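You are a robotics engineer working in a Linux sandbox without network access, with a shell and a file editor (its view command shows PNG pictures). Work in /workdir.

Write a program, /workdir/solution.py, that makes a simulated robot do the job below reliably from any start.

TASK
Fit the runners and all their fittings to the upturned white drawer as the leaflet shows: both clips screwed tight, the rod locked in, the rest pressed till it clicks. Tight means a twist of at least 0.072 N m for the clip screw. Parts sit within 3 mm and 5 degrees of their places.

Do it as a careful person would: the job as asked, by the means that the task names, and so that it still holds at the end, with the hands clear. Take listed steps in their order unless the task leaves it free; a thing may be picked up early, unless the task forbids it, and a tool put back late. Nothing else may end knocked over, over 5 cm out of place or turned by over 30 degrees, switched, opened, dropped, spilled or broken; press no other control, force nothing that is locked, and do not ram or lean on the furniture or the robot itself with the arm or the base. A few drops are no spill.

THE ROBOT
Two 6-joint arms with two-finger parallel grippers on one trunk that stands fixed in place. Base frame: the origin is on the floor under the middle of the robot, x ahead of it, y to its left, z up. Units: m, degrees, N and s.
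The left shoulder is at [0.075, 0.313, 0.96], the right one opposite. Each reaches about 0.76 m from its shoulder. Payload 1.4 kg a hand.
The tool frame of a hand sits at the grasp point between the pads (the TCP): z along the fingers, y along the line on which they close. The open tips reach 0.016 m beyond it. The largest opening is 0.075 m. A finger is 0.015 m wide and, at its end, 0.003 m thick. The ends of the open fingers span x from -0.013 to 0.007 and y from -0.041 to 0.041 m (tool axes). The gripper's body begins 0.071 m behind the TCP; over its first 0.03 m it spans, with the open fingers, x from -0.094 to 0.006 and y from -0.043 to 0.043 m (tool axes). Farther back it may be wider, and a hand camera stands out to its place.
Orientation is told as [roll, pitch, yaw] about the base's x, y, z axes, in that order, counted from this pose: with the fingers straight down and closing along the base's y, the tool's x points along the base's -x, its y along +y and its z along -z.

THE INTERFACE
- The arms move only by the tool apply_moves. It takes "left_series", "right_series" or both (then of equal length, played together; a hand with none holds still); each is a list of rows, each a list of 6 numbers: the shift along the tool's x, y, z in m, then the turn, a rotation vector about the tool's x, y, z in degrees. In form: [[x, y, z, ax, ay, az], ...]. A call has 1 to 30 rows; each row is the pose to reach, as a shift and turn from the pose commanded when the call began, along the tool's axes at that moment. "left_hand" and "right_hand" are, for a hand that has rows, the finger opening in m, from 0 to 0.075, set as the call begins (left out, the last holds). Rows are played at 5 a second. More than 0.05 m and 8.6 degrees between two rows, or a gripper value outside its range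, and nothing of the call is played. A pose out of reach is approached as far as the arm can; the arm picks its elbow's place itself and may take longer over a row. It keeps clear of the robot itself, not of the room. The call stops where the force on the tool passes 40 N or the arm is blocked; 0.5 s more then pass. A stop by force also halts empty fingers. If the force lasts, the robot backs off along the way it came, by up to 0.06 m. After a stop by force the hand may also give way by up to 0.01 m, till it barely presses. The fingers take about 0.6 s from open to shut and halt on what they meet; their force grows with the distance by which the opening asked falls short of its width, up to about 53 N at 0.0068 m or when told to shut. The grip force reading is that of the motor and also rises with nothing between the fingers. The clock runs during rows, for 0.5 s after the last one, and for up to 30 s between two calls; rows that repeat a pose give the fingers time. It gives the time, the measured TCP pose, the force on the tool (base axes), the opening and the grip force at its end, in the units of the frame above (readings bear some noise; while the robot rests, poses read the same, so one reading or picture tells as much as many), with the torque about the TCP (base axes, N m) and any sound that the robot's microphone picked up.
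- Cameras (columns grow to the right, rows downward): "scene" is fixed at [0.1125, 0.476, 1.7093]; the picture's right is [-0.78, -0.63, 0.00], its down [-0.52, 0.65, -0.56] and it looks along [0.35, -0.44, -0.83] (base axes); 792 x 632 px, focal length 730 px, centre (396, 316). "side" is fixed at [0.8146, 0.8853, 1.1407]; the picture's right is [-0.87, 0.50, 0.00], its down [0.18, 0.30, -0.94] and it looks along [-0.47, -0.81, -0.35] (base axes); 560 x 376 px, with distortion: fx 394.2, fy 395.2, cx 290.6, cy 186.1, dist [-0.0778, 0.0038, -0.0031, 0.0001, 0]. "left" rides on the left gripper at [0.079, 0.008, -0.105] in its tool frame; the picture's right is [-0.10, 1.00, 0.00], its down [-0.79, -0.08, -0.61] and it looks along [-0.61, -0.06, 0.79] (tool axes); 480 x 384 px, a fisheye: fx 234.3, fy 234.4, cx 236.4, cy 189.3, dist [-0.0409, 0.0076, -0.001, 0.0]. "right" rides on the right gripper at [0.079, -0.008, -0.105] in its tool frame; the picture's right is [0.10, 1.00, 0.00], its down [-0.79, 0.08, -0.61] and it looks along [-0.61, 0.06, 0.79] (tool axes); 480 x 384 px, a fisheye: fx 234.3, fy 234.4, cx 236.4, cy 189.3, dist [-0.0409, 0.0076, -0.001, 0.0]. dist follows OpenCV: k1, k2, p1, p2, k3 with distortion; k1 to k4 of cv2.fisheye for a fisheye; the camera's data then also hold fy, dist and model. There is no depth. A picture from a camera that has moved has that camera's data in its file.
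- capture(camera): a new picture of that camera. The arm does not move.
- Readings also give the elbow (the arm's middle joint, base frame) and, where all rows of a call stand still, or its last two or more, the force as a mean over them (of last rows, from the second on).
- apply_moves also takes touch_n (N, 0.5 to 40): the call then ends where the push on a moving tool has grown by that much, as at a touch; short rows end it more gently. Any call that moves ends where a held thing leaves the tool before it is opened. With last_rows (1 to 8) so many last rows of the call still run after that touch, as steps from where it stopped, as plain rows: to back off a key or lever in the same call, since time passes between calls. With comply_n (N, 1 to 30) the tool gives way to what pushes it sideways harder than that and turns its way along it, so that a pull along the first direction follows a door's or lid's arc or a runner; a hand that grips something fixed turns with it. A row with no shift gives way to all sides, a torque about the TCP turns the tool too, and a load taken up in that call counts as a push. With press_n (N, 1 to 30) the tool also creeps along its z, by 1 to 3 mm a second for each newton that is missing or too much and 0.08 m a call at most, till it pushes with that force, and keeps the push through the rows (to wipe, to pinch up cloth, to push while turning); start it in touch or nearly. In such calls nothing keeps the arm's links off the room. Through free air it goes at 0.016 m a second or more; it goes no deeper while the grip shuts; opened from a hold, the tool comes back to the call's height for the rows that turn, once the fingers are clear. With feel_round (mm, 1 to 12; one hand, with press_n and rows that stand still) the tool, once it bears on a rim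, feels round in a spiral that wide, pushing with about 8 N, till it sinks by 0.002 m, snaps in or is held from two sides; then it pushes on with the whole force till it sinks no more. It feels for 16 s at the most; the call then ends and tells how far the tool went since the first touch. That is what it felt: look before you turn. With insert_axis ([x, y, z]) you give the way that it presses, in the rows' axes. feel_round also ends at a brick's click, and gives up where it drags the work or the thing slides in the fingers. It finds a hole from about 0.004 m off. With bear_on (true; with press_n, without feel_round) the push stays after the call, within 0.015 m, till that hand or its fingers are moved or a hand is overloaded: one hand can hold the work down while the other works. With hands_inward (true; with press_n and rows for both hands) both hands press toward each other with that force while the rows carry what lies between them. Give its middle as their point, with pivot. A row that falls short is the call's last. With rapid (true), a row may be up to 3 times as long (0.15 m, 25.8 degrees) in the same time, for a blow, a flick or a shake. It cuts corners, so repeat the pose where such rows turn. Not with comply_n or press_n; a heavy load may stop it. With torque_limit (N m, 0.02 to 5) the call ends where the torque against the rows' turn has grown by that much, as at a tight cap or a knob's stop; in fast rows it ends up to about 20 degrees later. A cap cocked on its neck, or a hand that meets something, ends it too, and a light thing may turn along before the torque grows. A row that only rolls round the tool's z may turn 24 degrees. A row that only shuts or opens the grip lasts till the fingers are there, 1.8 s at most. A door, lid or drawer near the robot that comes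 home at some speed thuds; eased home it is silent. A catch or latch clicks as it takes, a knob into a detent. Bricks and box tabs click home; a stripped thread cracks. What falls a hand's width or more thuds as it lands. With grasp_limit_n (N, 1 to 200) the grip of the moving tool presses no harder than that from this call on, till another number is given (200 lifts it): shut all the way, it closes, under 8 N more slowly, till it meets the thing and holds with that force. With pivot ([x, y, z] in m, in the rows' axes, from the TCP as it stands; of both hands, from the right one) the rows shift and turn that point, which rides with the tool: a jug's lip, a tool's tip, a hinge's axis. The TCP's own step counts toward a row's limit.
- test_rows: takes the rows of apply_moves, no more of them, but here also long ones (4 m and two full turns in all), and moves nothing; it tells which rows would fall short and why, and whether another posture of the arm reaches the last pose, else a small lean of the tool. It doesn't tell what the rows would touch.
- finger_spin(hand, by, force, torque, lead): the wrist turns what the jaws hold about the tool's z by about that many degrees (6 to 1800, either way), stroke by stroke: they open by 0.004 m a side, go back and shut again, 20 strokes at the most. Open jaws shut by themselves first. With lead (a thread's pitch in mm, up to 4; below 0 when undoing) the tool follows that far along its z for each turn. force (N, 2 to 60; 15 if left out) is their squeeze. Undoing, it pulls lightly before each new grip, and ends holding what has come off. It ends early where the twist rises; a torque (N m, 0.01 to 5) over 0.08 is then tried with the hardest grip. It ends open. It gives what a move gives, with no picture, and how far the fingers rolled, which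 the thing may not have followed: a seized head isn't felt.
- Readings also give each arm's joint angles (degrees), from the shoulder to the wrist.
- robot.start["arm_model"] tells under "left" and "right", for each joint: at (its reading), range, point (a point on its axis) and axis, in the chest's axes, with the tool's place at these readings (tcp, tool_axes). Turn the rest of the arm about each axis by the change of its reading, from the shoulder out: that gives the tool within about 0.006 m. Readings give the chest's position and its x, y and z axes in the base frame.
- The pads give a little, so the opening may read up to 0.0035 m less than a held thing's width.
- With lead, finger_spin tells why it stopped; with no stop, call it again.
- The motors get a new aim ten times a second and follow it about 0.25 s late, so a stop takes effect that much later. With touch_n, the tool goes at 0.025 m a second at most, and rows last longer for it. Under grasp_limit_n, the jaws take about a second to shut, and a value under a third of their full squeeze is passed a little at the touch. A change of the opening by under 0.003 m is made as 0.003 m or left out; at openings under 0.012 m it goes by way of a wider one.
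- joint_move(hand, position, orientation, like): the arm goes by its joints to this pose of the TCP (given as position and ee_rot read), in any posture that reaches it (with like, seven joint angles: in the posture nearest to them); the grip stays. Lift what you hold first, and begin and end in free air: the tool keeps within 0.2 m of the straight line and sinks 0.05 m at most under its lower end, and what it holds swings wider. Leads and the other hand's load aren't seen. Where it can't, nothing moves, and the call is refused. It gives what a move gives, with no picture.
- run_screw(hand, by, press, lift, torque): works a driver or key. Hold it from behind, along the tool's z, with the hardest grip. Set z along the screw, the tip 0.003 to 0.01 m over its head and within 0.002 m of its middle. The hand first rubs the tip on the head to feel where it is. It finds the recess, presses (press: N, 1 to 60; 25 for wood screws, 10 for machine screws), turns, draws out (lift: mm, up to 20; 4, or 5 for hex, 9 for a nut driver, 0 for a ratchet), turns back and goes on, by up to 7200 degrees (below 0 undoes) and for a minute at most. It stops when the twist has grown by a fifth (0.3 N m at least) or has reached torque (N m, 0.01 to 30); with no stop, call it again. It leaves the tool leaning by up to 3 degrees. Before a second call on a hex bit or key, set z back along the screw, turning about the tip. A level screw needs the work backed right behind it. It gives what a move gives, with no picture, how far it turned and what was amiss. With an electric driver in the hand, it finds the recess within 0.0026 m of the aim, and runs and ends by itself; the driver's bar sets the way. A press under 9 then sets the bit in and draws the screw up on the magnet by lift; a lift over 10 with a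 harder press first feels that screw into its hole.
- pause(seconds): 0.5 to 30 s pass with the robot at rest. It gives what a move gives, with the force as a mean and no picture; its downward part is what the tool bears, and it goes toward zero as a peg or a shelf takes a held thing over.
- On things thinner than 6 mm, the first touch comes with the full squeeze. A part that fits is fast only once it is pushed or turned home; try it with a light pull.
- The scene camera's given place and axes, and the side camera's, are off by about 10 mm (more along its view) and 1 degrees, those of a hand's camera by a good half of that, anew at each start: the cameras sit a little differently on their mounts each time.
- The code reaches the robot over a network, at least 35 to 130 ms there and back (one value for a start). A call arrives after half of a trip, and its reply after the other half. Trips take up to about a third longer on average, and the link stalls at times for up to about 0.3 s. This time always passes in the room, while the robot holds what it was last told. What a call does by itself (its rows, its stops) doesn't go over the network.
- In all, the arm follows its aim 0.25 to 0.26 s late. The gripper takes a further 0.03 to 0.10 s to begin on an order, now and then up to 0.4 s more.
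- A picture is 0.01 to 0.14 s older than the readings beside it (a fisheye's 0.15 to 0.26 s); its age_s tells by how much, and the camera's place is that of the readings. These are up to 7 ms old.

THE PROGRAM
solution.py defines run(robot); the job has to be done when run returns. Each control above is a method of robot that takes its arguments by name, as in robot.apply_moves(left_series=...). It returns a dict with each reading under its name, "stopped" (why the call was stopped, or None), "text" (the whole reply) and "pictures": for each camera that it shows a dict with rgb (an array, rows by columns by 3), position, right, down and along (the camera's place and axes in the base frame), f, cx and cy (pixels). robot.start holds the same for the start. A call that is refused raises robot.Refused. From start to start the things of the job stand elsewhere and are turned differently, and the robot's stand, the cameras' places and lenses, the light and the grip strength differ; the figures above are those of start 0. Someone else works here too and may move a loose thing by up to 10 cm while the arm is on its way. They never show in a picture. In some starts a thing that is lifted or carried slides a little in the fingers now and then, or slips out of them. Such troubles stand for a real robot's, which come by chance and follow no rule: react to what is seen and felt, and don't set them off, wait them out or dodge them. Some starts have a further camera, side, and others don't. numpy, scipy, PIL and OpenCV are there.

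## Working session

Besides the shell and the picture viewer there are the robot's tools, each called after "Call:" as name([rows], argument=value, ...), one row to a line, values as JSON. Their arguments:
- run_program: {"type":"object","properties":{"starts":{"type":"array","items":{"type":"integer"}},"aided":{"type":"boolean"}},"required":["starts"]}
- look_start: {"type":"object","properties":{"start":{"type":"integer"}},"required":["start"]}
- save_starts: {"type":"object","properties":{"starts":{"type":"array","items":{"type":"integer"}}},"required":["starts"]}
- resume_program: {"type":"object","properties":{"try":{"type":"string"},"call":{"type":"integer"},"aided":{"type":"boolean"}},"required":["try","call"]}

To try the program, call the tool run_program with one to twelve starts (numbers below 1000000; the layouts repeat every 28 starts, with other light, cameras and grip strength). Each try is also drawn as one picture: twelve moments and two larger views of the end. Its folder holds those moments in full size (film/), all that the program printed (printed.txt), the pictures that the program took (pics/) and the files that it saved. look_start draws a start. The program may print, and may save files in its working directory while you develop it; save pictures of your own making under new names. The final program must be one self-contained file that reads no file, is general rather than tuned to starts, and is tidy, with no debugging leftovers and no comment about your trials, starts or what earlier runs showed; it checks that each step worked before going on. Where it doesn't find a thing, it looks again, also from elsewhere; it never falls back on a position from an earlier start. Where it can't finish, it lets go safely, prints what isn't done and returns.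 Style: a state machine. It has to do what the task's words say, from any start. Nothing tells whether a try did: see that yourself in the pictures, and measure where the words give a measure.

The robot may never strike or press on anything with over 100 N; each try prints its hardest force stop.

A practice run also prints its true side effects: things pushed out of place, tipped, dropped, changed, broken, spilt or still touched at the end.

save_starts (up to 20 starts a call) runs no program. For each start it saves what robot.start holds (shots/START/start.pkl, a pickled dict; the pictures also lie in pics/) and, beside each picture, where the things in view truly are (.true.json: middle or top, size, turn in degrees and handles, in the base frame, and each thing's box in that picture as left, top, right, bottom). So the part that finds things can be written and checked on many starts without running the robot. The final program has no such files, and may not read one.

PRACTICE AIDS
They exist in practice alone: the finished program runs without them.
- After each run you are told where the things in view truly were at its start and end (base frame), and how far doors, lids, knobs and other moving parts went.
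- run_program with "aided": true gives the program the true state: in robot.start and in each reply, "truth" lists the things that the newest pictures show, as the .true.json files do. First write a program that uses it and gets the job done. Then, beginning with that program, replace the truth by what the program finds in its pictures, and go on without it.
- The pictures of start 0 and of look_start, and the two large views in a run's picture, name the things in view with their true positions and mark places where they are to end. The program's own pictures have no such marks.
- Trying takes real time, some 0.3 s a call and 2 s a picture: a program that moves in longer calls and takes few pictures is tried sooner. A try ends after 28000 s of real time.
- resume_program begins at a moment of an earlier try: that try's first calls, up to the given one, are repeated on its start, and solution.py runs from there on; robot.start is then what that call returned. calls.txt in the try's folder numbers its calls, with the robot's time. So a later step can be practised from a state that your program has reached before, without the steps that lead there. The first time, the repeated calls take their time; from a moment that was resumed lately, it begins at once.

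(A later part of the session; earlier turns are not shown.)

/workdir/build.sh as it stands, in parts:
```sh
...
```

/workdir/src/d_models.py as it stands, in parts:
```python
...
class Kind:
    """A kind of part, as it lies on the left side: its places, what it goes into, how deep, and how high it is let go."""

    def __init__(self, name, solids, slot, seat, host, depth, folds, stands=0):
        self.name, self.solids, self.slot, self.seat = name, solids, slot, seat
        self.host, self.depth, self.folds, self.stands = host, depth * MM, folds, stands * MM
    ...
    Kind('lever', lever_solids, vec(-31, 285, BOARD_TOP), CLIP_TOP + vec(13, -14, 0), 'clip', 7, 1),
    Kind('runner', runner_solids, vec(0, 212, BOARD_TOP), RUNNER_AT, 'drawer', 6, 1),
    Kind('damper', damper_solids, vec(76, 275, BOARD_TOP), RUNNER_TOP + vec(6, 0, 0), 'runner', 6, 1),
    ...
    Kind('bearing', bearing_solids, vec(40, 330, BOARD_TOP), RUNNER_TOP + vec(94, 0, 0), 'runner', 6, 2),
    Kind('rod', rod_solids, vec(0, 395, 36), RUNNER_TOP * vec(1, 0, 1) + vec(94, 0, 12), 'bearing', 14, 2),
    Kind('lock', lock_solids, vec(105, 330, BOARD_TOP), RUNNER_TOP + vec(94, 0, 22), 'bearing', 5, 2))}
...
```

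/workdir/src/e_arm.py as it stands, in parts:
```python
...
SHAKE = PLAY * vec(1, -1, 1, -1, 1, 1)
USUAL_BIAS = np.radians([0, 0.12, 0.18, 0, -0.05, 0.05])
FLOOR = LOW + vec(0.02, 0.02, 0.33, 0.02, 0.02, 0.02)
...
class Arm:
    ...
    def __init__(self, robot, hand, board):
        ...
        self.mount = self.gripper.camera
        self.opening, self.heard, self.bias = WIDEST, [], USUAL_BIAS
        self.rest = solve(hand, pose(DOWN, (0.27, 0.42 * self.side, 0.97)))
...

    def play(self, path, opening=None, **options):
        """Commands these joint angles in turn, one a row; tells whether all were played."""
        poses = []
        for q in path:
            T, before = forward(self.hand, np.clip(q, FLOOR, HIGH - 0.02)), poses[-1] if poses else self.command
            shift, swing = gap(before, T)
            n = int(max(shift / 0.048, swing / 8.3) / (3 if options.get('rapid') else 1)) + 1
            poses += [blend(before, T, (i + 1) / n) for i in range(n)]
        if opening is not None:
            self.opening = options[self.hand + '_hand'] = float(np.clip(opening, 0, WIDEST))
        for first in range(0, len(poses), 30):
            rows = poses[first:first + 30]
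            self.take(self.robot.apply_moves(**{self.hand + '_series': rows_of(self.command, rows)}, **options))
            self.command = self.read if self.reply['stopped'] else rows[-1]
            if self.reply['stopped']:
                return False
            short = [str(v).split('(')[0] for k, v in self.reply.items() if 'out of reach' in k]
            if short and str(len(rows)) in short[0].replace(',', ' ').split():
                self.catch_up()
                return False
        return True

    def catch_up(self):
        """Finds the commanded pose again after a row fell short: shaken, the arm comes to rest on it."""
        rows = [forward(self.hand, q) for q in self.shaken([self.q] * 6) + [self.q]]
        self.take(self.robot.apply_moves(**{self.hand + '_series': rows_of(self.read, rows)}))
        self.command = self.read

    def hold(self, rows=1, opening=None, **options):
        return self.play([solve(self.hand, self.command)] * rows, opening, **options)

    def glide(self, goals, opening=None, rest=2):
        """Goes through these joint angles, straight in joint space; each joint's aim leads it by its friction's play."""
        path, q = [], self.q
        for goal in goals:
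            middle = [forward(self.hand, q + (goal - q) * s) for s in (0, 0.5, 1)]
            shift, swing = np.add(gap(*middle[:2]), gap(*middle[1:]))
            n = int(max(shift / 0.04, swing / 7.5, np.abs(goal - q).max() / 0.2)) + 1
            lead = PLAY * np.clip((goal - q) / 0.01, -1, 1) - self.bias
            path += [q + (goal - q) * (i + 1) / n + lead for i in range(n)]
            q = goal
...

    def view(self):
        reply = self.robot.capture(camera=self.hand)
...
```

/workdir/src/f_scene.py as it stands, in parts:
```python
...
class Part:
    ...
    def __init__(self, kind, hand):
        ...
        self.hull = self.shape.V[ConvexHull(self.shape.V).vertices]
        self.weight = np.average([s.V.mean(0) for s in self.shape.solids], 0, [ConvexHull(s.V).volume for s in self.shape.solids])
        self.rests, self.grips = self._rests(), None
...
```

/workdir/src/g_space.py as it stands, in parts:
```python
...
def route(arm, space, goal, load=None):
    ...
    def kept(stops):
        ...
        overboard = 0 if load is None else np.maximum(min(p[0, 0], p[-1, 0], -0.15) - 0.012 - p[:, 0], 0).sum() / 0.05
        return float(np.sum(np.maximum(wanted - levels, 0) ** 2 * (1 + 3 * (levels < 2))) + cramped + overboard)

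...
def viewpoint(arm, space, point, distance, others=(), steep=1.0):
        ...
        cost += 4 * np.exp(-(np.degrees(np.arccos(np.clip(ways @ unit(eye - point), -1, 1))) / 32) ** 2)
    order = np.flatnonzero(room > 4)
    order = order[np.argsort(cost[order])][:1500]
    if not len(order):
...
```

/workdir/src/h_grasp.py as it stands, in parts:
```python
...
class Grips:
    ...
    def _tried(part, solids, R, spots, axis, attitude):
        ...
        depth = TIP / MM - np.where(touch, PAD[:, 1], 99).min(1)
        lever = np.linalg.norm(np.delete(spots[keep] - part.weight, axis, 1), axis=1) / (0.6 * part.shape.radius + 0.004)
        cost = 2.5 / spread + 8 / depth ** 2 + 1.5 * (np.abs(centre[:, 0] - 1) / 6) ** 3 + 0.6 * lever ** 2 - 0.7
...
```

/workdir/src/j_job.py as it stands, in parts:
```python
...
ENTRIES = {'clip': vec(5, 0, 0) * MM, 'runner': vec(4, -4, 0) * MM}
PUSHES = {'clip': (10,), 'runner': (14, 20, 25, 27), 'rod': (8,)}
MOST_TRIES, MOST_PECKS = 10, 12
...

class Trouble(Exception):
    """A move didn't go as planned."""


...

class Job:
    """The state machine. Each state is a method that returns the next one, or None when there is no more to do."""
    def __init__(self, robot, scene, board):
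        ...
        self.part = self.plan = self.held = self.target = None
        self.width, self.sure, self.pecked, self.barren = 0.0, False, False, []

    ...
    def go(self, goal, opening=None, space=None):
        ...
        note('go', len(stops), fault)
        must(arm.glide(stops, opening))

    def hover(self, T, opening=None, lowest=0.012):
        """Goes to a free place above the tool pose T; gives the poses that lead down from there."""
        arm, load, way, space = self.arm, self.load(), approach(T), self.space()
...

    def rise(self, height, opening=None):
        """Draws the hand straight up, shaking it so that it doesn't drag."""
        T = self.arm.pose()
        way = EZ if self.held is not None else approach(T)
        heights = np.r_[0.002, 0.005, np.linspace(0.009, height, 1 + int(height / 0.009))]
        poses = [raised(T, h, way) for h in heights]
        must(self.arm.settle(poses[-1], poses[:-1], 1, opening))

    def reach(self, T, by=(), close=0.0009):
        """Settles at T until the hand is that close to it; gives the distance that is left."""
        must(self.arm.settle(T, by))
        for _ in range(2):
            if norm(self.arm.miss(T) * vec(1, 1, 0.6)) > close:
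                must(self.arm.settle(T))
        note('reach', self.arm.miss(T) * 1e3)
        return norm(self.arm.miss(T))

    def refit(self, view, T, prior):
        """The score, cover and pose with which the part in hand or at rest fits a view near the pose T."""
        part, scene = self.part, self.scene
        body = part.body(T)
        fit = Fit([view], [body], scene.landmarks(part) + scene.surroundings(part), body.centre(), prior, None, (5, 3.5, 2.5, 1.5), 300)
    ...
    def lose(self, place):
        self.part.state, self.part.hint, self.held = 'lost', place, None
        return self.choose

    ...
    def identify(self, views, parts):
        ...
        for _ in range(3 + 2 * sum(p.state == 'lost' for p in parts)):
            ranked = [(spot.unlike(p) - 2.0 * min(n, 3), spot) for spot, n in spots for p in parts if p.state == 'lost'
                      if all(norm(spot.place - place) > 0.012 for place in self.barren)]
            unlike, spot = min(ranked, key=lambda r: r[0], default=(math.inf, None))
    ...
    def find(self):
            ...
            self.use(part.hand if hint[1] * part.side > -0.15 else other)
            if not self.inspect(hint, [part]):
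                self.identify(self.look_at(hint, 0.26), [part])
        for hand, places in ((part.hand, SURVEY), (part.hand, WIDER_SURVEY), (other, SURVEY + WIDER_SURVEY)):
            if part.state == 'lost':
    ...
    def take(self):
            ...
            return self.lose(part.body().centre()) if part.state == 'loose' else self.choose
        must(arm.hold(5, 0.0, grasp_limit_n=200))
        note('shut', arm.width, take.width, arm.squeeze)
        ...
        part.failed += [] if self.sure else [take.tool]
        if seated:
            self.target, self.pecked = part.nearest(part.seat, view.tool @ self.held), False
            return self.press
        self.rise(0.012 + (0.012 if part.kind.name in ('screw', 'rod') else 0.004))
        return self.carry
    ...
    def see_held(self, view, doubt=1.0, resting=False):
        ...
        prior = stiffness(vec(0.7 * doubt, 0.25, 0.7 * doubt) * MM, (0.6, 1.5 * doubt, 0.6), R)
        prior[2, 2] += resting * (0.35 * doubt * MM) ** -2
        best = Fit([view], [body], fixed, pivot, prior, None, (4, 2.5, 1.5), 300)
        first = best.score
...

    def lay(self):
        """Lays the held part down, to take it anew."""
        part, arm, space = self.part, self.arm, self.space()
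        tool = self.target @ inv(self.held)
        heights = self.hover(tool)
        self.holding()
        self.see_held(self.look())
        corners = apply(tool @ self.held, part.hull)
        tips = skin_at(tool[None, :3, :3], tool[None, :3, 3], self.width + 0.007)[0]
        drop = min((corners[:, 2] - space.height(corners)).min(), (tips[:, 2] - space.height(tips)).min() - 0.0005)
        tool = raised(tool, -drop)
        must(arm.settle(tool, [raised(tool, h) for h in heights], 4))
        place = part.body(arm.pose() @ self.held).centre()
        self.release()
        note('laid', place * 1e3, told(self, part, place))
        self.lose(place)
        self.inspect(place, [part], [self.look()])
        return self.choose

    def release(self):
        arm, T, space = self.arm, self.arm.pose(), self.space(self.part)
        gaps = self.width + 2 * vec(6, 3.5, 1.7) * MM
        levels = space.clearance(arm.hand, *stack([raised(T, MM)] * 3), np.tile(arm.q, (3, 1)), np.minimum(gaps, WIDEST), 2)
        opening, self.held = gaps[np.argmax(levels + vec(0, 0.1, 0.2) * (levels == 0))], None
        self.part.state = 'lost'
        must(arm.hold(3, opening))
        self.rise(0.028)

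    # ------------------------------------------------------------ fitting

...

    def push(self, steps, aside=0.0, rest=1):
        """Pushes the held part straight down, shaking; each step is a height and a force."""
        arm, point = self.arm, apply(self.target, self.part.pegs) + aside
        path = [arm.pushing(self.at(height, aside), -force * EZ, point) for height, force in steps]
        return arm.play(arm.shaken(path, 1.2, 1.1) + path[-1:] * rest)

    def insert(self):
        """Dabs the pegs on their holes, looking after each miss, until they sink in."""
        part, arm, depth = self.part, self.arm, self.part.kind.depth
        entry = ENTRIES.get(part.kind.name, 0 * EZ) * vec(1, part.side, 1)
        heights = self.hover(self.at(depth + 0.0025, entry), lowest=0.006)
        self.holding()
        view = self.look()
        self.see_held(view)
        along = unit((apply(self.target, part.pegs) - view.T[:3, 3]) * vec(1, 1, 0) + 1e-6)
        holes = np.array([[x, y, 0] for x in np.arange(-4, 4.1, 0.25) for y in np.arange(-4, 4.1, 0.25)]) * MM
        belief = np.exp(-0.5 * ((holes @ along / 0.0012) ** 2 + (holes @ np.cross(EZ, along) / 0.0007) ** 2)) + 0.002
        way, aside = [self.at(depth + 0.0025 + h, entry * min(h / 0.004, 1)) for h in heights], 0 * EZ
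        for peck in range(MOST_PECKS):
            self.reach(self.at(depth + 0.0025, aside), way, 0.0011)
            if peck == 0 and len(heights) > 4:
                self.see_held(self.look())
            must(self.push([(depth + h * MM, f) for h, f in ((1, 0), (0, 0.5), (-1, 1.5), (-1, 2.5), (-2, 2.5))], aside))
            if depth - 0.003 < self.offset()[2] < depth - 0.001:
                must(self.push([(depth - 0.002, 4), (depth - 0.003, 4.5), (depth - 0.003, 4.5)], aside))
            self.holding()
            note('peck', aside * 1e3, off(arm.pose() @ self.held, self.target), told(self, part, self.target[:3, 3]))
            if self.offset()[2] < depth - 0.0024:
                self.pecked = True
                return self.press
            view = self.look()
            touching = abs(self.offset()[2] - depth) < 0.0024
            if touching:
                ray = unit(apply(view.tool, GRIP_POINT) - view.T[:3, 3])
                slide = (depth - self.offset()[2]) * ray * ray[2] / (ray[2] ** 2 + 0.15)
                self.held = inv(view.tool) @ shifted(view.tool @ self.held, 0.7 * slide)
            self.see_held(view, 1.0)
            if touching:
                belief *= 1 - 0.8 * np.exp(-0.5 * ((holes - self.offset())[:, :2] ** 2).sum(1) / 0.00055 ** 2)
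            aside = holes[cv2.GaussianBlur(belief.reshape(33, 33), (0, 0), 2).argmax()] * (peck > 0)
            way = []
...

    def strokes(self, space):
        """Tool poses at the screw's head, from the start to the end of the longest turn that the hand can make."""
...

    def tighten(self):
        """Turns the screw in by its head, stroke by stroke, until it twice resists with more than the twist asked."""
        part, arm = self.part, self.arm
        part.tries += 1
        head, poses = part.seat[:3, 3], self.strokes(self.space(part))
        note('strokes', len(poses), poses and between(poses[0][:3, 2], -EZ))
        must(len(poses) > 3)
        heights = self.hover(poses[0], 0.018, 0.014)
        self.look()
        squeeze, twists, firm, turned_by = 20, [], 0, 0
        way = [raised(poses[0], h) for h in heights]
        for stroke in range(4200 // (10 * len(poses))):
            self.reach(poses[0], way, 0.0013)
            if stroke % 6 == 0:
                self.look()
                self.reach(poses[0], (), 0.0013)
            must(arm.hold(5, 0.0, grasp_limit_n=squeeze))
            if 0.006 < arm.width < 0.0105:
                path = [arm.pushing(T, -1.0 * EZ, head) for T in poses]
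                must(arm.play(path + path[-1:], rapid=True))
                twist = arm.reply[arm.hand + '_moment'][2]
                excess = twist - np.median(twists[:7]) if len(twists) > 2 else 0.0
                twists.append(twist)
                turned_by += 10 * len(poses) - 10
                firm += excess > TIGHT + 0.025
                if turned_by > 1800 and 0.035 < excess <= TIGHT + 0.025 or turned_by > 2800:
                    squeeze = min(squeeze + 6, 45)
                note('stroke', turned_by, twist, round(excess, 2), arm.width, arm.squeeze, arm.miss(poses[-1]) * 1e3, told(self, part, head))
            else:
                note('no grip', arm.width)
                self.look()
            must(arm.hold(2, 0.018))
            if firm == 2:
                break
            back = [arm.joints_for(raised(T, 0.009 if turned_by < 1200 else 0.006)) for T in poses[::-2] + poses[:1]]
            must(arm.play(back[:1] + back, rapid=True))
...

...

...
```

```bash
cd /workdir && python - <<'E'
p='src/e_arm.py';s=open(p).read()
old=s[s.index("    def play(self"):s.index("    def view(self)")]
new='''    def play(self, path, opening=None, **options):
        """Commands these joint angles in turn, one a row; tells whether all were played."""
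        poses = []
        for q in path:
            T, before = forward(self.hand, np.clip(q, FLOOR, HIGH - 0.02)), poses[-1] if poses else self.command
            shift, swing = gap(before, T)
            n = int(max(shift / 0.048, swing / 8.3) / (3 if options.get('rapid') else 1)) + 1
            poses += [blend(before, T, (i + 1) / n) for i in range(n)]
        if opening is not None:
            self.opening = options[self.hand + '_hand'] = float(np.clip(opening, 0, WIDEST))
        for first in range(0, len(poses), 30):
            rows = poses[first:first + 30]
            self.take(self.robot.apply_moves(**{self.hand + '_series': rows_of(self.command, rows)}, **options))
            self.command = rows[-1]
            if self.reply['stopped'] or any('out of reach' in key for key in self.reply):
                self.command, self.adrift = self.read, True
                return False
        return True

    def hold(self, rows=1, opening=None, **options):
        return self.play([solve(self.hand, self.command)] * rows, opening, **options)

    def flex(self, q, force, point):
        """How far the joints give under a force at a point of the tool."""
        lever = forward(self.hand, q)[:3, :3] @ point
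        return jacobian(self.hand, q).T @ np.r_[force, np.cross(lever, force)] / SPRING

    def aim(self, q):
        """The command under which the arm, with what it carries, rests at these joint angles."""
        return q - self.bias - self.flex(q, -self.burden * EZ, self.burden_at)

    def glide(self, goals, opening=None, rest=2):
        """Goes through these joint angles, straight in joint space; each joint's command leads it by its friction's play."""
        path, q = [], self.q
        for goal in goals:
            middle = [forward(self.hand, q + (goal - q) * s) for s in (0, 0.5, 1)]
            shift, swing = np.add(gap(*middle[:2]), gap(*middle[1:]))
            n = int(max(shift / 0.04, swing / 7.5, np.abs(goal - q).max() / 0.2)) + 1
            lead = PLAY * np.clip((goal - q) / 0.01, -1, 1)
            path += [self.aim(q + (goal - q) * (i + 1) / n) + lead for i in range(n)]
            q = goal
        done = self.play(path + path[-1:] * rest, opening)
        self.adrift |= np.abs((self.q - q) / PLAY).max() > 3
        return done

    @staticmethod
    def shaken(centres, sizes):
        """Rows that swing every joint about these centres, by so many times its friction's play."""
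        return [q + size * SHAKE for q, size in zip(centres, sizes) for _ in (0, 1)]

    def through(self, poses, size=1.25):
        """Rows that lead through these true poses, swinging so that friction doesn't bend the way."""
        return self.shaken([self.aim(self.joints_for(T)) for T in poses], size * (-1.0) ** np.arange(len(poses), 0, -1))

    def settle(self, T, by=(), opening=None, first=(), **options):
        """Comes to rest at the true pose T in free air, by way of some poses; learns what its command is off by."""
        goal = self.joints_for(T)
        q = self.aim(goal)
        done = self.play(list(first) + self.through(by) + self.shaken([q] * 3, SWINGS) + [q], opening, **options)
        if done and self.adrift:
            self.command, self.adrift = forward(self.hand, self.aim(self.q)), False
        elif done:
            self.bias = self.bias + 0.5 * np.clip(self.q - goal, -0.7 * PLAY, 0.7 * PLAY)
        return done

    def miss(self, T):
        return self.pose()[:3, 3] - T[:3, 3]

    def pushing(self, T, force, point):
        """The command that makes the tool, held at T, push with this force through this point."""
        q = self.joints_for(T)
        return self.aim(q) + self.flex(q, force, apply(inv(T), point))

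'''
s=s.replace(old,new)
s=s.replace("self.opening, self.heard, self.bias = WIDEST, [], USUAL_BIAS","self.opening, self.heard, self.bias, self.adrift = WIDEST, [], USUAL_BIAS, False\n        self.burden, self.burden_at = 0.0, np.zeros(3)")
s=s.replace("USUAL_BIAS = np.radians([0, 0.12, 0.18, 0, -0.05, 0.05])","SWINGS = (1.9, -1.45, 0.9)\nUSUAL_BIAS = np.radians([0.03, 0.1, 0.2, 0, 0, 0.08])")
open(p,'w').write(s)
p='tools/dev.py';s=open(p).read()
s=s.replace("A.bias=np.zeros(6);","A.bias=g['USUAL_BIAS'];A.adrift=False;A.burden=0;A.burden_at=np.zeros(3);A.heard=[];")
open(p,'w').write(s)
E
cat > src/x_e1.py <<'E'
def fmt(a):
    if isinstance(a,np.ndarray): return '['+' '.join(f'{x:.2f}' for x in a.ravel())+']'
    return str(a)
def note(*a): pass
def note_view(*a): pass
import sys;sys.path.insert(0,'/workdir/tools')
from dev import arm_of,logged,scene_of
def run(robot):
    robot=Spy(robot);F='/workdir/runs/018_start53';L=logged(F);scene=scene_of(Scene(),L[35]);job=Job(robot,scene,np.eye(4))
    job.arm=arm=job.arms['right']=arm_of(F,36,L);arm.robot=robot;arm.take(robot.start);arm.command=arm.read;arm.adrift=True
    job.part=part=scene.part('screw','right');head=part.seat[:3,3]+vec(-0.5,-0.3,0)*MM
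    arm.hold(3,0.018);T=arm.pose();arm.settle(raised(T,0.015),[raised(T,0.006)]);arm.settle(raised(T,0.015));arm.settle(raised(T,0.015));job.look()
    poses=job.strokes(job.space(part));P=shifted(poses[len(poses)//2],vec(-0.5,-0.3,0)*MM);arm.glide([arm.joints_for(raised(P,0.012))]);job.look()
    def yaw(): return [t['yaw'] for t in robot.truth if 'screw' in t['name'] and t['centre'][2]>0.79]
    def at(a): return nudge(np.r_[0,0,0,0,0,-math.radians(a)],head)@P
    def start(grip):
        arm.settle(raised(P,0.006),opening=0.018);arm.settle(P);arm.settle(P)
        if grip: arm.hold(5,0.0,grasp_limit_n=grip)
    for grip in (0,10,20,30,40,200,200):
        start(grip);out=[];log('grip',grip,arm.squeeze,arm.width,yaw())
        for k in range(6):
            ok=arm.play([arm.pushing(at(6*k+a),-1.0*EZ,head) for a in (2,4,6,6)])
            lag=np.degrees(arm.q-solve('right',arm.command));out.append((lag[5],arm.reply['right_moment'][2],norm(arm.miss(at(6*k+6))[:2])*1e3,(yaw() or [0])[0]))
            if not ok: break
        out=np.array(out);log('  lag',fmt(out[:,0]),'Mz',fmt(out[:,1]),'walk',out[:,2].round(1),'yaw',out[:,3],arm.squeeze)
        arm.hold(3,0.018)
    for grip,limit in ((0,0.03),(0,0.05),(200,0.05),(200,0.08),(200,0.11),(200,0.15)):
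        start(grip);ok=arm.play([arm.pushing(at(a),-1.0*EZ,head) for a in range(2,37,2)],torque_limit=limit)
        log('limit',grip,limit,ok,arm.reply['right_moment'][2],angle(arm.pose()[:3,:3].T@P[:3,:3]),yaw());arm.hold(3,0.018)
    log(stamp(robot))
E
sh build.sh i_find h_grasp j_job x_dev x_e1
```

```text
(no output)
```

Call:
resume_program(try="018_start53", call=156, aided=true)

```text
start 53: the program ran to its end; ended at 586 s after 117 calls; force stops 0; side effects: none; picture: runs/023_start53/film.png
truly, at the start (base frame, m): left locking clip middle [0.338, 0.32, 0.741], turned -90.0 degrees; right locking clip middle [0.338, -0.25, 0.741], turned -90.0 degrees; pinion rod middle [0.453, 0.43, 0.756], turned 0.0 degrees; clip screw middle [0.318, 0.38, 0.739], turned -90.0 degrees; release lever middle [0.422, 0.32, 0.743], turned -90.0 degrees; height wheel middle [0.373, 0.38, 0.739], turned -90.0 degrees; left runner middle [0.453, 0.247, 0.754], turned -90.0 degrees; end buffer middle [0.375, 0.476, 0.728], turned 89.0 degrees; soft close damper middle [0.519, 0.31, 0.743], turned -90.0 degrees; white rod bearing middle [0.539, 0.487, 0.731], turned 98.0 degrees; rod lock middle [0.558, 0.365, 0.74], turned -90.0 degrees; clip screw middle [0.318, -0.31, 0.739], turned -90.0 degrees; release lever middle [0.422, -0.25, 0.743], turned -90.0 degrees; height wheel middle [0.269, -0.297, 0.729], turned 82.0 degrees; right runner middle [0.453, -0.177, 0.754], turned -90.0 degrees; end buffer middle [0.428, -0.31, 0.741], turned -90.0 degrees
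truly, at the end (base frame, m): left locking clip middle [0.338, 0.32, 0.741], turned -90.0 degrees; right locking clip middle [0.365, -0.038, 0.808], turned -90.0 degrees; pinion rod middle [0.453, 0.43, 0.756], turned 0.0 degrees; clip screw middle [0.318, 0.38, 0.739], turned -90.0 degrees; release lever middle [0.422, 0.32, 0.743], turned -90.0 degrees; height wheel middle [0.373, 0.38, 0.739], turned -90.0 degrees; left runner middle [0.453, 0.247, 0.754], turned -90.0 degrees; end buffer middle [0.375, 0.476, 0.728], turned 89.0 degrees; soft close damper middle [0.519, 0.31, 0.743], turned -90.0 degrees; white rod bearing middle [0.539, 0.487, 0.731], turned 98.0 degrees; rod lock middle [0.558, 0.365, 0.74], turned -90.0 degrees; clip screw middle [0.352, -0.038, 0.81], turned -26.0 degrees; release lever middle [0.422, -0.25, 0.743], turned -90.0 degrees; height wheel middle [0.268, -0.297, 0.728], turned 81.0 degrees; right runner middle [0.453, -0.177, 0.754], turned -90.0 degrees; end buffer middle [0.428, -0.31, 0.741], turned -90.0 degrees
```

```bash
cd /workdir && cat runs/023_start*/log.txt | cut -c1-220
```

```text
grip 0 0.1 0.0179 [2.0]
  lag [-1.00 -0.88 -0.89 -0.89 -0.94 -1.04] Mz [0.05 0.07 0.08 0.07 0.10 0.07] walk [0.6 2.2 3.6 4.5 5.8 6.2] yaw [2. 2. 2. 2. 2. 2.] 0.1
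grip 10 34.9 0.0079 [2.0]
  lag [-1.49 -1.44 -1.44 -1.47 -1.52 -1.55] Mz [0.15 0.11 0.14 0.16 0.18 0.18] walk [0.6 0.8 1.1 1.3 1.8 1.9] yaw [ 0. -1. -2. -2. -5. -6.] 34.2
grip 20 23.1 0.0077 [-7.0]
  lag [-1.54 -1.49 -1.49 -1.57 -1.61 -1.50] Mz [0.07 0.14 0.13 0.11 0.14 0.10] walk [1.4 1.2 1.1 0.7 0.4 0.3] yaw [-7. -7. -7. -8. -8. -8.] 22.7
grip 30 36.4 0.0075 [-8.0]
  lag [-1.65 -1.48 -1.83 -1.81 -1.63 -1.62] Mz [0.14 0.13 0.18 0.20 0.16 0.18] walk [1.  0.9 0.7 0.3 0.3 0.4] yaw [ -9.  -9. -10. -11. -11. -12.] 35.7
grip 40 39.6 0.0075 [-12.0]
  lag [-2.14 -1.64 -1.55 -2.29 -1.97 -1.93] Mz [0.16 0.16 0.20 0.25 0.19 0.18] walk [0.5 0.3 0.4 0.4 0.5 1.1] yaw [-13. -13. -14. -14. -15. -16.] 39.8
grip 200 52.3 0.0077 [-16.0]
  lag [-2.31 -2.15 -1.84 -2.46 -2.16 -2.27] Mz [0.24 0.23 0.23 0.25 0.23 0.23] walk [1.9 2.4 2.5 2.6 2.8 3.1] yaw [-17. -18. -19. -20. -21. -22.] 52.3
grip 200 51.7 0.0076 [-22.0]
  lag [-2.16 -1.98 -2.16 -1.86 -1.72 -1.67] Mz [0.24 0.23 0.23 0.23 0.21 0.19] walk [0.3 0.7 1.1 1.8 2.2 2.9] yaw [-23. -23. -24. -25. -25. -26.] 52.2
limit 0 0.03 True 0.1 34.74788348526931 [-26.0]
limit 0 0.05 True 0.09 35.01716107841815 [-26.0]
   #98 t=555 apply_moves {'stopped': 'stopped in row 3 (right hand): the torque grew by the amount asked; the commanded pose is now the measured one', 'stopped in row 3 (right hand)': 'the torque grew by the amount asked
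limit 200 0.05 False -0.06 0.4179312990128422 [-26.0]
   #104 t=565 apply_moves {'stopped': 'stopped in row 3 (right hand): the torque grew by the amount asked; the commanded pose is now the measured one', 'stopped in row 3 (right hand)': 'the torque grew by the amount aske
limit 200 0.08 False -0.08 1.0230862208829654 [-26.0]
   #110 t=575 apply_moves {'stopped': 'stopped in row 3 (right hand): the torque grew by the amount asked; the commanded pose is now the measured one', 'stopped in row 3 (right hand)': 'the torque grew by the amount aske
limit 200 0.11 False -0.04 0.7148927792101492 [-26.0]
   #116 t=585 apply_moves {'stopped': 'stopped in row 4 (right hand): the torque grew by the amount asked; the commanded pose is now the measured one', 'stopped in row 4 (right hand)': 'the torque grew by the amount aske
limit 200 0.15 False -0.13 1.9294406403689721 [-26.0]
sim 586 calls 117 real 412 cpu 2 apply_moves 409 capture 2
```

```bash
cd /workdir && python - <<'E'
p='src/e_arm.py';s=open(p).read()
old=s[s.index("    def glide(self"):s.index("    @staticmethod\n    def shaken")]
new='''    def led(self, path):
        """Rows along these joint angles in which each joint's command leads it by its friction's play."""
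        return [self.aim(q) + PLAY * np.clip((q - before) / 0.003, -1, 1) for before, q in zip([self.q] + path, path)]

    def glide(self, goals, opening=None):
        """Goes through these joint angles, straight in joint space."""
        path, q = [], self.q
        for goal in goals:
            middle = [forward(self.hand, q + (goal - q) * s) for s in (0, 0.5, 1)]
            shift, swing = np.add(gap(*middle[:2]), gap(*middle[1:]))
            n = int(max(shift / 0.04, swing / 7.5, np.abs(goal - q).max() / 0.2)) + 1
            path += [q + (goal - q) * (i + 1) / n for i in range(n)]
            q = goal
        path = self.led(path)
        done = self.play(path + path[-1:] * 2, opening)
        self.adrift |= np.abs((self.q - q) / PLAY).max() > 3
        return done

'''
s=s.replace(old,new)
s=s.replace('''    def miss(self, T):''','''    def land(self, T, point, force, by=(), drift=0.0):
        """Shakes the hand to rest just over the pose T, lowers it by the shoulder alone and bears on lightly at the point."""
        goal = self.joints_for(T)
        lower = np.eye(6)[1] / -jacobian(self.hand, goal)[2, 1]
        over, down = self.aim(goal) - drift - 0.003 * lower, 0.004 * lower + PLAY * np.eye(6)[1]
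        load, wrist = self.flex(goal, -force * EZ, apply(inv(T), point)), SHAKE * (SPRING < 20)
        bearing = [over + down + share * load + swing * wrist for share, swing in ((0.6, 1), (1, 1), (1, -1), (1, -1), (1, 0))]
        return self.play(self.through(by) + self.shaken([over] * 3, SWINGS) + [over + 0.6 * down, over + down] + bearing)

    def miss(self, T):''')
open(p,'w').write(s)

p='src/g_space.py';s=open(p).read()
s=s.replace('''        return float(np.sum(np.maximum(wanted - levels, 0) ** 2 * (1 + 3 * (levels < 2))) + cramped + overboard)''',
'''        floor = np.minimum(np.minimum(p[0, 2] + 0.3 * ends[0], p[-1, 2] + 0.3 * ends[1]) - 0.008, 0.065)
        skimming = np.maximum(floor - p[:, 2], 0).sum() / 0.03
        return float(np.sum(np.maximum(wanted - levels, 0) ** 2 * (1 + 3 * (levels < 2))) + cramped + overboard + skimming)''')
s=s.replace('''    order = np.flatnonzero(room > 4)
''','''    tips = p[:, 2] + TIP * R[:, 2, 2] - 0.04 * np.abs(R[:, 2, 1])
    order = np.flatnonzero((room > 4) & (tips > max(point[2] + 0.022, 0.036)))
''')
open(p,'w').write(s)

p='src/d_models.py';s=open(p).read()
s=s.replace('''what it goes into, how deep, and how high it is let go."""

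    def __init__(self, name, solids, slot, seat, host, depth, folds, stands=0):
        self.name, self.solids, self.slot, self.seat = name, solids, slot, seat''','''what it goes into, how deep, how high it is let go, its weight."""

    def __init__(self, name, solids, slot, seat, host, depth, folds, stands=0, weight=0.0):
        self.name, self.solids, self.slot, self.seat, self.weight = name, solids, slot, seat, weight''')
s=s.replace("RUNNER_AT, 'drawer', 6, 1),","RUNNER_AT, 'drawer', 6, 1, weight=1.3),").replace("'bearing', 14, 2),","'bearing', 14, 2, weight=0.8),")
open(p,'w').write(s)
import re
for p in ('src/f_scene.py','src/h_grasp.py'):
    s=open(p).read();s=s.replace('self.weight','self.balance').replace('part.weight','part.balance');open(p,'w').write(s)

p='src/j_job.py';s=open(p).read()
def swap(a,b,new):
    global s
    i=s.index(a);j=s.index(b,i);s=s[:i]+new+s[j:]
swap("PUSHES =","\n\nclass Trouble","""PUSHES = {'clip': (10,), 'runner': (16, 22, 26, 30, 34), 'rod': (6,), 'screw': ()}
MOST_TRIES, MOST_DABS = 12, 14
TIGHT, ROLL_SPRING, ROUND_HEAD = 0.072, 7.5, 0.019
""")
s=s.replace("self.width, self.sure, self.pecked, self.barren = 0.0, False, False, []","self.width, self.sure, self.rounds = 0.0, False, 0")
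s=s.replace('''for p in parts if p.state == 'lost'
                      if all(norm(spot.place - place) > 0.012 for place in self.barren)]''','''for p in parts if p.state == 'lost']''')
s=s.replace('''        must(arm.glide(stops, opening))
''','''        must(arm.glide(stops, opening))
        if arm.adrift:
            must(arm.settle(arm.calibration.true(goal)) and arm.glide([goal]))
''')
swap("    def rise(self","    def refit(",'''    def rise(self, height, opening=None):
        """Draws the hand straight up, shaking it so that it doesn't drag."""
        arm, T = self.arm, self.arm.pose()
        way = EZ if self.held is not None else approach(T)
        poses = [raised(T, h, way) for h in np.r_[0.002, 0.005, np.linspace(0.009, height, 1 + int(height / 0.009))]]
        poses = [P for P, room in zip(poses, arm.calibration.joints_many(*stack(poses))[1]) if room > -1] or poses[:1]
        if arm.adrift:
            must(arm.settle(poses[-1], poses[:-1], opening))
        else:
            must(arm.play(arm.through(poses) + [arm.aim(arm.joints_for(poses[-1]))], opening))

    def reach(self, T, by=(), close=0.0015, **options):
        """Settles at T until the hand is that close to it; gives the distance that is left."""
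        must(self.arm.settle(T, by, **options))
        for _ in range(3):
            if norm(self.arm.miss(T) * vec(1, 1, 0.8)) > close:
                must(self.arm.settle(T))
        note('reach', self.arm.miss(T) * 1e3, np.degrees(self.arm.bias) * 10)
        return norm(self.arm.miss(T))

''')
s=s.replace('''        self.part.state, self.part.hint, self.held = 'lost', place, None
        return self.choose''','''        self.part.state, self.part.hint, self.held, self.arm.burden = 'lost', place, None, 0.0
        return self.choose''')
s=s.replace('''            if not self.inspect(hint, [part]):
                self.identify(self.look_at(hint, 0.26), [part])
''','''            views = []
            for distance in (0.2, 0.25):
                if part.state == 'lost':
                    views += self.look_at(hint, distance, views)
                    self.identify(views, [part])
            if part.state == 'lost':
                self.inspect(hint, [part])
''')
s=s.replace("must(arm.hold(5, 0.0, grasp_limit_n=200))","must(arm.hold(4, 0.0, grasp_limit_n=200))")
s=s.replace('''        if seated:
            self.target, self.pecked = part.nearest(part.seat, view.tool @ self.held), False
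            return self.press
''','''        arm.burden, arm.burden_at, arm.heard, self.rounds = part.kind.weight, apply(self.held, part.balance), [], 0
        if seated:
            self.target = part.nearest(part.seat, view.tool @ self.held)
            return self.press
''')
s=s.replace('''        prior[2, 2] += resting * (0.35 * doubt * MM) ** -2
''','''        ray = unit(pivot - view.T[:3, 3])
        prior[:3, :3] += np.outer(EZ, EZ) / (0.35 * doubt * MM) ** 2 if resting else np.outer(ray, ray) / (0.12 * MM) ** 2
''')
swap("    def lay(self","    # ------------------------------------------------------------ fitting",'''    def lay(self):
        """Lays the held part down, to take it anew."""
        part, arm, space = self.part, self.arm, self.space()
        tool = self.target @ inv(self.held)
        heights = self.hover(tool)
        self.holding()
        self.see_held(self.look())
        corners = apply(tool @ self.held, part.hull)
        tips = skin_at(tool[None, :3, :3], tool[None, :3, 3], self.width + 0.007)[0]
        points = np.vstack([corners, tips])
        clear = points[:, 2] - space.height(points)
        tool = raised(tool, -clear.min())
        must(arm.land(tool, points[clear.argmin()], 0.5, [raised(tool, h) for h in heights]))
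        self.release()
        place = part.body().centre()
        note('laid', place * 1e3, told(self, part, place))
        return self.choose if self.inspect(place, [part]) else self.lose(place)

    def release(self):
        part, arm, T, space = self.part, self.arm, self.arm.pose(), self.space()
        gaps = np.minimum(self.width + 2 * vec(6, 3.5, 1.7) * MM, WIDEST)
        levels = space.clearance(arm.hand, *stack([raised(T, MM)] * 3), np.tile(arm.q, (3, 1)), gaps, 2)
        part.T, part.state, self.held, arm.burden = T @ self.held, 'loose', None, 0.0
        must(arm.hold(2, gaps[np.argmax(levels + vec(0, 0.1, 0.2) * (levels == 0))]))
        self.rise(0.028)

''')
swap("    def push(self","    def strokes(",'''    def push(self, steps, aside=0.0, rest=1):
        """Pushes the held part straight down, shaking; each step is a height and a force."""
        arm, point = self.arm, apply(self.target, self.part.pegs) + aside
        path = [arm.pushing(self.at(height, aside), -force * EZ, point) for height, force in steps]
        return arm.play(arm.shaken(path, 1.15 * (-1.0) ** np.arange(len(path))) + path[-1:] * rest)

    def insert(self):
        """Dabs the pegs where their holes most likely are, until they sink in."""
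        part, arm, depth = self.part, self.arm, self.part.kind.depth
        entry = ENTRIES.get(part.kind.name, 0 * EZ) * vec(1, part.side, 1)
        heights = self.hover(self.at(depth + 0.003, entry), lowest=0.006)
        self.holding()
        view = self.look()
        if not self.see_held(view) and self.rounds:
            self.sure = False
            return self.carry
        if len(heights) > 4:
            must(arm.settle(self.at(depth + 0.008, entry), [self.at(depth + 0.003 + h, entry) for h in heights[:-1]]))
            view, heights = self.look(), heights[-1:]
            self.see_held(view)
        holes = Holes(unit((apply(self.target, part.pegs) - view.T[:3, 3]) * vec(1, 1, 0) + 1e-6), 1 + 0.6 * self.rounds)
        drift, point = np.zeros(6), apply(self.target, part.pegs)
        for dab in range(MOST_DABS):
            aside = holes.likeliest()
            swing = nudge(np.r_[0, 0, 0, 0, 0, (0, 1, 0, -1)[dab % 4] * (dab > 5) * 0.0007 / part.shape.radius], point)
            way = [self.at(depth + 0.003 + h, aside + entry * min(h / 0.005, 1)) for h in heights]
            must(arm.land(swing @ self.at(depth, aside), point + aside, 2.5, way, drift))
            if self.offset()[2] < depth - 0.0011:
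                must(self.push([(self.offset()[2] - h * MM, f) for h, f in ((0.5, 3), (1, 4), (1.5, 4))], self.offset() * vec(1, 1, 0)))
            self.holding()
            offset = self.offset()
            note('dab', aside * 1e3, off(arm.pose() @ self.held, self.target), told(self, part, self.target[:3, 3]))
            if offset[2] < depth - 0.0026:
                return self.press
            touching = offset[2] < depth + 0.0026
            heights = () if touching else (0.012, 0.012, 0.006, 0.003)
            if touching:
                drift += 0.55 * np.clip(arm.q - arm.joints_for(swing @ self.at(offset[2], aside)), -PLAY, PLAY)
                holes.rule_out(offset)
            if dab % 4 == 1 or not touching:
                self.see_landed(touching)
        self.rise(0.02)
        self.rounds += 1
        self.sure = self.rounds < 2
        return self.carry

    def see_landed(self, touching):
        """Looks at the held part; the height at which it touches tells how far it is from the camera."""
        view = self.look()
        self.see_held(view)
        if touching:
            ray = unit(apply(view.tool, GRIP_POINT) - view.T[:3, 3])
            slide = np.clip(self.part.kind.depth - self.offset()[2], -0.002, 0.002) * ray * ray[2] / (ray[2] ** 2 + 0.15)
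            self.held = inv(view.tool) @ shifted(view.tool @ self.held, 0.6 * slide)

    def press(self):
        """Pushes the part home in the grip, until it clicks."""
        part, arm, name, force = self.part, self.arm, self.part.kind.name, 3.0
        if name in ('screw', 'rod'):
            must(self.push([(h, 2) for h in np.linspace(self.offset()[2], part.kind.stands, 6)] + [(part.kind.stands, 3)] * 2))
        for goal in PUSHES.get(name, (17, 22, 27, 31)):
            if self.clicked():
                break
            height = np.clip(self.offset()[2], 0, part.kind.depth)
            done = self.push(zip(np.linspace(height, 0.5 * MM, 5), np.linspace(force, goal, 5)), rest=2)
            force = goal if done else 0.0
            note('push', goal, off(arm.pose() @ self.held, self.target), arm.force, arm.heard, told(self, part, self.target[:3, 3]))
            if not done:
                break
        if force > 3:
            self.push([(max(self.offset()[2], 0), f) for f in np.linspace(force, 4 if name == 'runner' else 1.5, 5)[1:]])
        self.holding()
        self.release()
        return self.check

    def clicked(self):
        sounds = [s for s in self.arm.heard if s in ('snap', 'click', 'pop')]
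        return bool(sounds) and sounds[-1] != 'pop'

    def check(self):
        """Looks whether the part that was let go sits in its place."""
        part, name = self.part, self.part.kind.name
        expected = raised(self.target, part.kind.stands)
        view = self.look()
        score, T = self.refit(view, expected, stiffness((0.0007, 0.0007, 0.0015), 1.5))
        note('check', round(score, 2), off(T, expected), self.arm.heard, told(self, part, self.target[:3, 3]))
        if self.clicked():
            part.T, part.state = self.target, 'home'
        elif score < 0.25 or part.apart(T, expected) > 0.0035:
            return self.lose(part.body(expected).centre())
        elif name in ('clip', 'rod'):
            part.T, part.state = self.target, 'home'
        else:
            part.T, part.state = raised(expected, MM * (name != 'screw')), 'set'
        return self.choose

''')
swap("    def tighten(self","    # ------------------------------------------------------------ ending",'''    def tighten(self):
        """Turns the screw in by its head, stroke by stroke, until it resists with well over the twist asked."""
        part, arm = self.part, self.arm
        part.tries += 1
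        poses = self.strokes(self.space(part))
        note('strokes', len(poses), poses and between(poses[0][:3, 2], -EZ))
        must(len(poses) > 3)
        way = [raised(poses[0], h) for h in self.hover(poses[0], ROUND_HEAD, 0.014)]
        self.look()
        back, squeeze, turned_by = [], 42, 0
        for stroke in range(480 // len(poses)):
            self.reach(poses[0], way, 0.0022, opening=ROUND_HEAD, first=back, rapid=True)
            must(arm.hold(3, 0.0, grasp_limit_n=squeeze))
            gripped, free = 0.006 < arm.width < 0.0105, True
            if gripped:
                path = arm.led([arm.joints_for(T) for T in poses[::-2][::-1]])
                free = arm.play(path + path[-1:], rapid=True, torque_limit=0.1)
                turned_by += 10 * len(poses) - 15
            note('stroke', turned_by, free, arm.width, arm.squeeze, arm.miss(poses[-1]) * 1e3, told(self, part, part.seat[:3, 3]))
            if not gripped or not free or turned_by > 2500:
                must(arm.hold(2, ROUND_HEAD))
                self.rise(0.012)
                if gripped and self.twist(poses[len(poses) // 2], squeeze) > 1.25 * TIGHT:
                    part.T, part.state = part.seat, 'home'
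                    return self.choose
                squeeze = 200 if turned_by > 2300 else squeeze
                back, way = [], [raised(poses[0], h) for h in self.hover(poses[0], ROUND_HEAD, 0.012)]
                self.look()
            else:
                lift = 0.011 - 0.005 * min(turned_by / 2200, 1)
                back = [solve(arm.hand, arm.command)] * 2 + arm.led([arm.joints_for(raised(T, lift)) for T in poses[-1:] + poses[::-2]])
                way = [raised(poses[0], 0.005)]
        self.target, arm.heard = part.seat, []
        return self.check

    def twist(self, T, squeeze):
        """The twist with which the screw resists, told by how much farther the wrist trails when the fingers grip it."""
        arm, head = self.arm, self.part.seat[:3, 3]

        def trail(start, degrees):
            poses = [nudge(np.r_[0, 0, 0, 0, 0, -math.radians(degrees + a)], head) @ start for a in (2, 4, 6, 6)]
            must(arm.play([arm.aim(arm.joints_for(P)) for P in poses]))
            return solve(arm.hand, arm.command)[5] - arm.q[5]

        self.go(arm.joints_for(raised(T, 0.012)))
        empty = [trail(raised(T, 0.012), a) for a in (0, 6)]
        self.reach(T, [raised(T, h) for h in (0.012, 0.009, 0.005)])
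        must(arm.hold(3, 0.0, grasp_limit_n=squeeze))
        loaded = [trail(T, a) for a in (0, 6, 12)]
        note('twist', np.degrees(empty) * 10, np.degrees(loaded) * 10, arm.reply[arm.hand + '_moment'][2], told(self, self.part, head))
        must(arm.hold(2, ROUND_HEAD))
        self.rise(0.02)
        return ROLL_SPRING * (np.mean(loaded) - np.mean(empty))

''')
s=s.replace('''class Job:''','''class Holes:
    """Where the holes may truly be, from where they are thought to be; they are less sure along the line of sight."""

    PLACES = np.array([[x, y, 0] for x in range(-20, 21) for y in range(-20, 21)]) * 0.25 * MM

    def __init__(self, along, spread):
        miss = np.hypot(self.PLACES @ along / 0.001, self.PLACES @ np.cross(EZ, along) / 0.00065) / spread
        self.belief = np.exp(-0.5 * miss ** 2) + 0.12 * np.exp(-0.5 * (miss / 2.2) ** 2)

    def rule_out(self, place):
        self.belief *= 1 - 0.85 * np.exp(-0.5 * ((self.PLACES - place)[:, :2] ** 2).sum(1) / 0.0006 ** 2)

    def likeliest(self):
        return self.PLACES[cv2.GaussianBlur(self.belief.reshape(41, 41), (0, 0), 2.5).argmax()]


class Job:''')
open(p,'w').write(s)
E
grep -n "pecked\|barren\|catch_up\|MOST_PECKS" src/[a-j]_*.py; cat tools/fake.py | head -100
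```

```text
"""Dry run of solution.py on a crude kinematic stand-in.  usage: fake.py start"""
import sys,os,pickle,json,time
START=int(sys.argv[1]);d=f'/workdir/fake/f_start{START}';os.makedirs(d,exist_ok=True);os.chdir(d)
exec(compile(open('/workdir/solution.py').read(),'solution.py','exec'))
class Fake:
    class Refused(Exception): pass
    def __init__(s):
        rng=s.rng=np.random.default_rng(START);c,L=pickle.load(open('/workdir/v/loose.pkl','rb'))[START%28]
        s.board=pose(None,c);s.scene=sc=Scene();s.ground=ground_heights();s.t=0;s.spin={h:0 for h in SIGN}
        L=list(L)
        for k in('bearing','lock'):
            if rng.random()<0.45: L.append((k,vec(190,-rng.uniform(80,400),0) if rng.random()<0.5 else vec(rng.uniform(-150,150),-445,0),dict(tilt=90 if k=='bearing' else 0)))
        for k,q,t in L:
            p=sc.part(k,'left' if q[1]>0 else 'right');p.state='lost';sp=Space(s.ground,sc.landmarks()+sc.surroundings()[1:])
            rests=[r for r in p.rests if r[1]>8];down=min(rests,key=lambda r:abs(between(r[0],-EZ)-t['tilt'])+rng.uniform(0,3))[0]
            R=turn(EZ,rng.uniform(0,360) if k!='runner' else 90)@facing(down);T=pose(R,q*MM*vec(1,1,0)-R@p.shape.centre*vec(1,1,0)-EZ*(R[2]@p.hull.T).min())
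            out=EX*np.sign(q[0]) if abs(q[1])<432 else EY*np.sign(q[1])
            for i in range(40):
                P=apply(T,p.shape.points)
                if (P[:,2]-sp.height(P,0)).min()>-0.001: break
                T=shifted(T,out*MM)
            p.T,p.state=T,'loose'
        s.cal={h:Calibration(h,s.board) for h in SIGN};s.G={h:Gripper(h) for h in SIGN}
        for c in s.cal.values(): c.x[6:12]=rng.normal(size=6)*np.radians([.3,.5,.5,2,1,1])
        s.cmd={h:pose(DOWN,(0.25,0.46*SIGN[h],0.993)) for h in SIGN};s.q={h:solve(h,s.cmd[h]) for h in SIGN};s.w={h:0.075 for h in SIGN};s.held={h:None for h in SIGN};s.f=0
        s.start=s.reply();s.start['pictures']={h:s.picture(h) for h in SIGN};s.start['pictures']['scene']=s.picture('scene');s.start['truth']=s.truth()
    def truth(s):
        return [dict(name=(p.hand+' ')*(p.kind.name=='runner')+NAMES[p.kind.name],centre=p.body().centre()*vec(1,1,1)+s.board[:3,3]+0*EZ,yaw=0,tilt=round(between(p.T[:3,2],EZ))) for p in s.scene.parts]
    def tool(s,h): return s.cal[h].true(s.q[h])
    def reply(s,**more):
        r=dict(stopped=None,t=s.t,text='',**more)
        for h in SIGN:
            T=forward(h,s.q[h]);r[h+'_position']=T[:3,3];r[h+'_ee_rot']=Rotation.from_matrix(T[:3,:3]@DOWN.T).as_euler('xyz',degrees=True)
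            r[h+'_ft_force']=[0,0,s.f];r[h+'_moment']=[0,0,0.06+0.13*(s.spin[h]>2200)];r[h+'_grip_width']=s.w[h];r[h+'_grasp_force']=0
        return r
    def picture(s,h):
        if h=='scene':
            P=dict(f=730,cx=396,cy=316,rgb=np.zeros((632,792,3)));ax=np.array([[-.78,-.63,0],[-.52,.65,-.56],[.35,-.44,-.83]]).T;told_T=pose(Rotation.from_matrix(ax).as_matrix(),(.1125,.476,1.7093));T=inv(s.board)@told_T
        else:
            P=dict(f=234.3,fy=234.4,cx=236.4,cy=189.3,dist=[-.0409,.0076,-.001,0],model='fisheye',rgb=np.zeros((384,480,3)));told_T=forward(h,s.q[h])@s.G[h].camera;T=s.tool(h)@s.G[h].camera
        P.update(position=told_T[:3,3],right=told_T[:3,0],down=told_T[:3,1],along=told_T[:3,2]);v=View(P);v.T=T
        y,x=np.mgrid[:v.height,:v.width].reshape(2,-1);sc=s.scene
        B=[sc.table,sc.board,sc.drawer,sc.driver]+[p.body() for p in sc.parts]+([] if h=='scene' else s.G[h].bodies(s.w[h],s.tool(h)))
        _,_,_,paint,n=cast(T[:3,3],v.rays(np.c_[x,y]),B);im=(shade(paint,n)*(1+0.08*n[:,:1]+0.04*n[:,1:2])).reshape(v.height,v.width,3).astype(np.float32)
        P['rgb']=np.clip(cv2.GaussianBlur(im,(0,0),0.8)+s.rng.normal(size=im.shape)*1.5,0,255).astype(np.uint8);return P
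    def capture(s,camera):
        s.t+=2;return dict(pictures={camera:s.picture(camera)},truth=s.truth())
    def sunk(s,h,q,sp):
        p,H=s.held[h];T=s.cal[h].true(q)@H
        for home in(p.seat,p.slot):
            N=p.nearest(home,T)
            if norm(apply(T,p.pegs)[:2]-apply(N,p.pegs)[:2])<0.0012+0.002*(p.kind.name=='rod') and gap(N,T)[1]<9: return N[2,3]+(p.kind.stands if home is p.seat and s.spin[h]==0 else 0)-T[2,3],T,home is p.seat
        P=apply(T,p.hull);return (sp.height(P)-P[:,2]).max(),T,False
    def apply_moves(s,**k):
        heard=None
        for h in SIGN:
            rows=k.get(h+'_series')
            if not rows: continue
            assert len(rows)<=30;lim=3 if k.get('rapid') else 1;prev=np.eye(4)
            for r in rows:
                S=pose(exp3(np.radians(r[3:])),r[:3]);a,b=gap(prev,S);prev=S
                if a>0.05*lim or b>8.6*lim: raise s.Refused('row')
            o=k.get(h+'_hand');T=s.tool(h)
            if o is not None and s.held[h] and o>s.w[h]:
                p,H=s.held[h];s.held[h]=None;N=p.nearest(p.seat,p.T)
                if p.apart(p.T,N)<0.007: p.T,p.state=raised(N,p.kind.stands*(s.spin[h]<2200)),'home'
                else:
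                    down=min((d for d0,m in p.rests if m>8 for d in p.twins@d0),key=lambda d:between(p.T[:3,:3]@d,-EZ));R=facing(p.T[:3,:3]@down)@p.T[:3,:3];c=apply(p.T,p.weight);p.state='lost'
                    z=Space(s.ground,s.scene.landmarks()).height(c);p.T,p.state=pose(R,(c-R@p.weight)*vec(1,1,0)+EZ*(z-(R[2]@p.hull.T).min())),'loose'
            if o is not None and not s.held[h]:
                if o<0.002:
                    for p in s.scene.parts:
                        H=inv(T)@p.T;P=apply(H,np.vstack([p.shape.points,p.shape.V]));near=(P[:,2]<TIP)&(P[:,0]<0.0065)&(P[:,0]>-0.004+P[:,2]-TIP)&(np.abs(P[:,1])<s.w[h]/2+0.002)
                        c=apply(H,p.weight)
                        if near.sum()>1 or norm(c-GRIP_POINT)<0.02 or p.kind.name in('runner','clip') and norm(c-GRIP_POINT)<0.04:
                            if p.grips is None: p.grips=Grips.of(p)
                            g=p.grips;best=max(((np.sum(g.R*(tw.T@inv(H)[:3,:3]),(1,2))-200*np.linalg.norm(g.p-tw.T@inv(H)[:3,3],axis=1),tw) for tw in p.twins),key=lambda x:x[0].max());i=best[0].argmax()
                            H=Job.squared(H@pose(best[1]),inv(pose(g.R[i],g.p[i])));s.held[h]=(p,H);p.state='held';o=g.width[i]-0.001;break
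                s.w[h]=o
            before=s.tool(h);s.cmd[h]=s.cmd[h]@prev;s.q[h]=qc=solve(h,s.cmd[h]);s.t+=0.2*len(rows)+0.6;s.f=0
            if qc[2]<FORE_BEND+0.2: print('OUT OF REACH at',s.t)
            if s.held[h]:
                p,H=s.held[h];p.state='held';sp=Space(s.ground,s.scene.landmarks()+s.scene.surroundings()[1:])
                for i in range(4):
                    pen,T,seat=s.sunk(h,s.q[h],sp)
                    if pen<=0 and s.f==0: break
                    w=jacobian(h,s.q[h]).T@np.r_[EZ,np.cross(apply(T,p.pegs)-s.tool(h)[:3,3],EZ)];s.f=max(s.f+pen/(w@(w/SPRING)),0);s.q[h]=qc+s.f*w/SPRING
                p.T=s.tool(h)@H
                if seat and s.f>12 and p.kind.name not in('clip','screw') and not getattr(p,'snapped',0): heard='snap';p.snapped=1
                if p.kind.name=='screw' and k.get('rapid'): s.spin[h]+=200
        return s.reply(heard=heard,truth=s.truth())
F=Fake();_tb=true_board;true_board=lambda r:F.board
run(F);print(START,[(p.name,p.state) for p in F.scene.parts if p.state not in('home',)])
```

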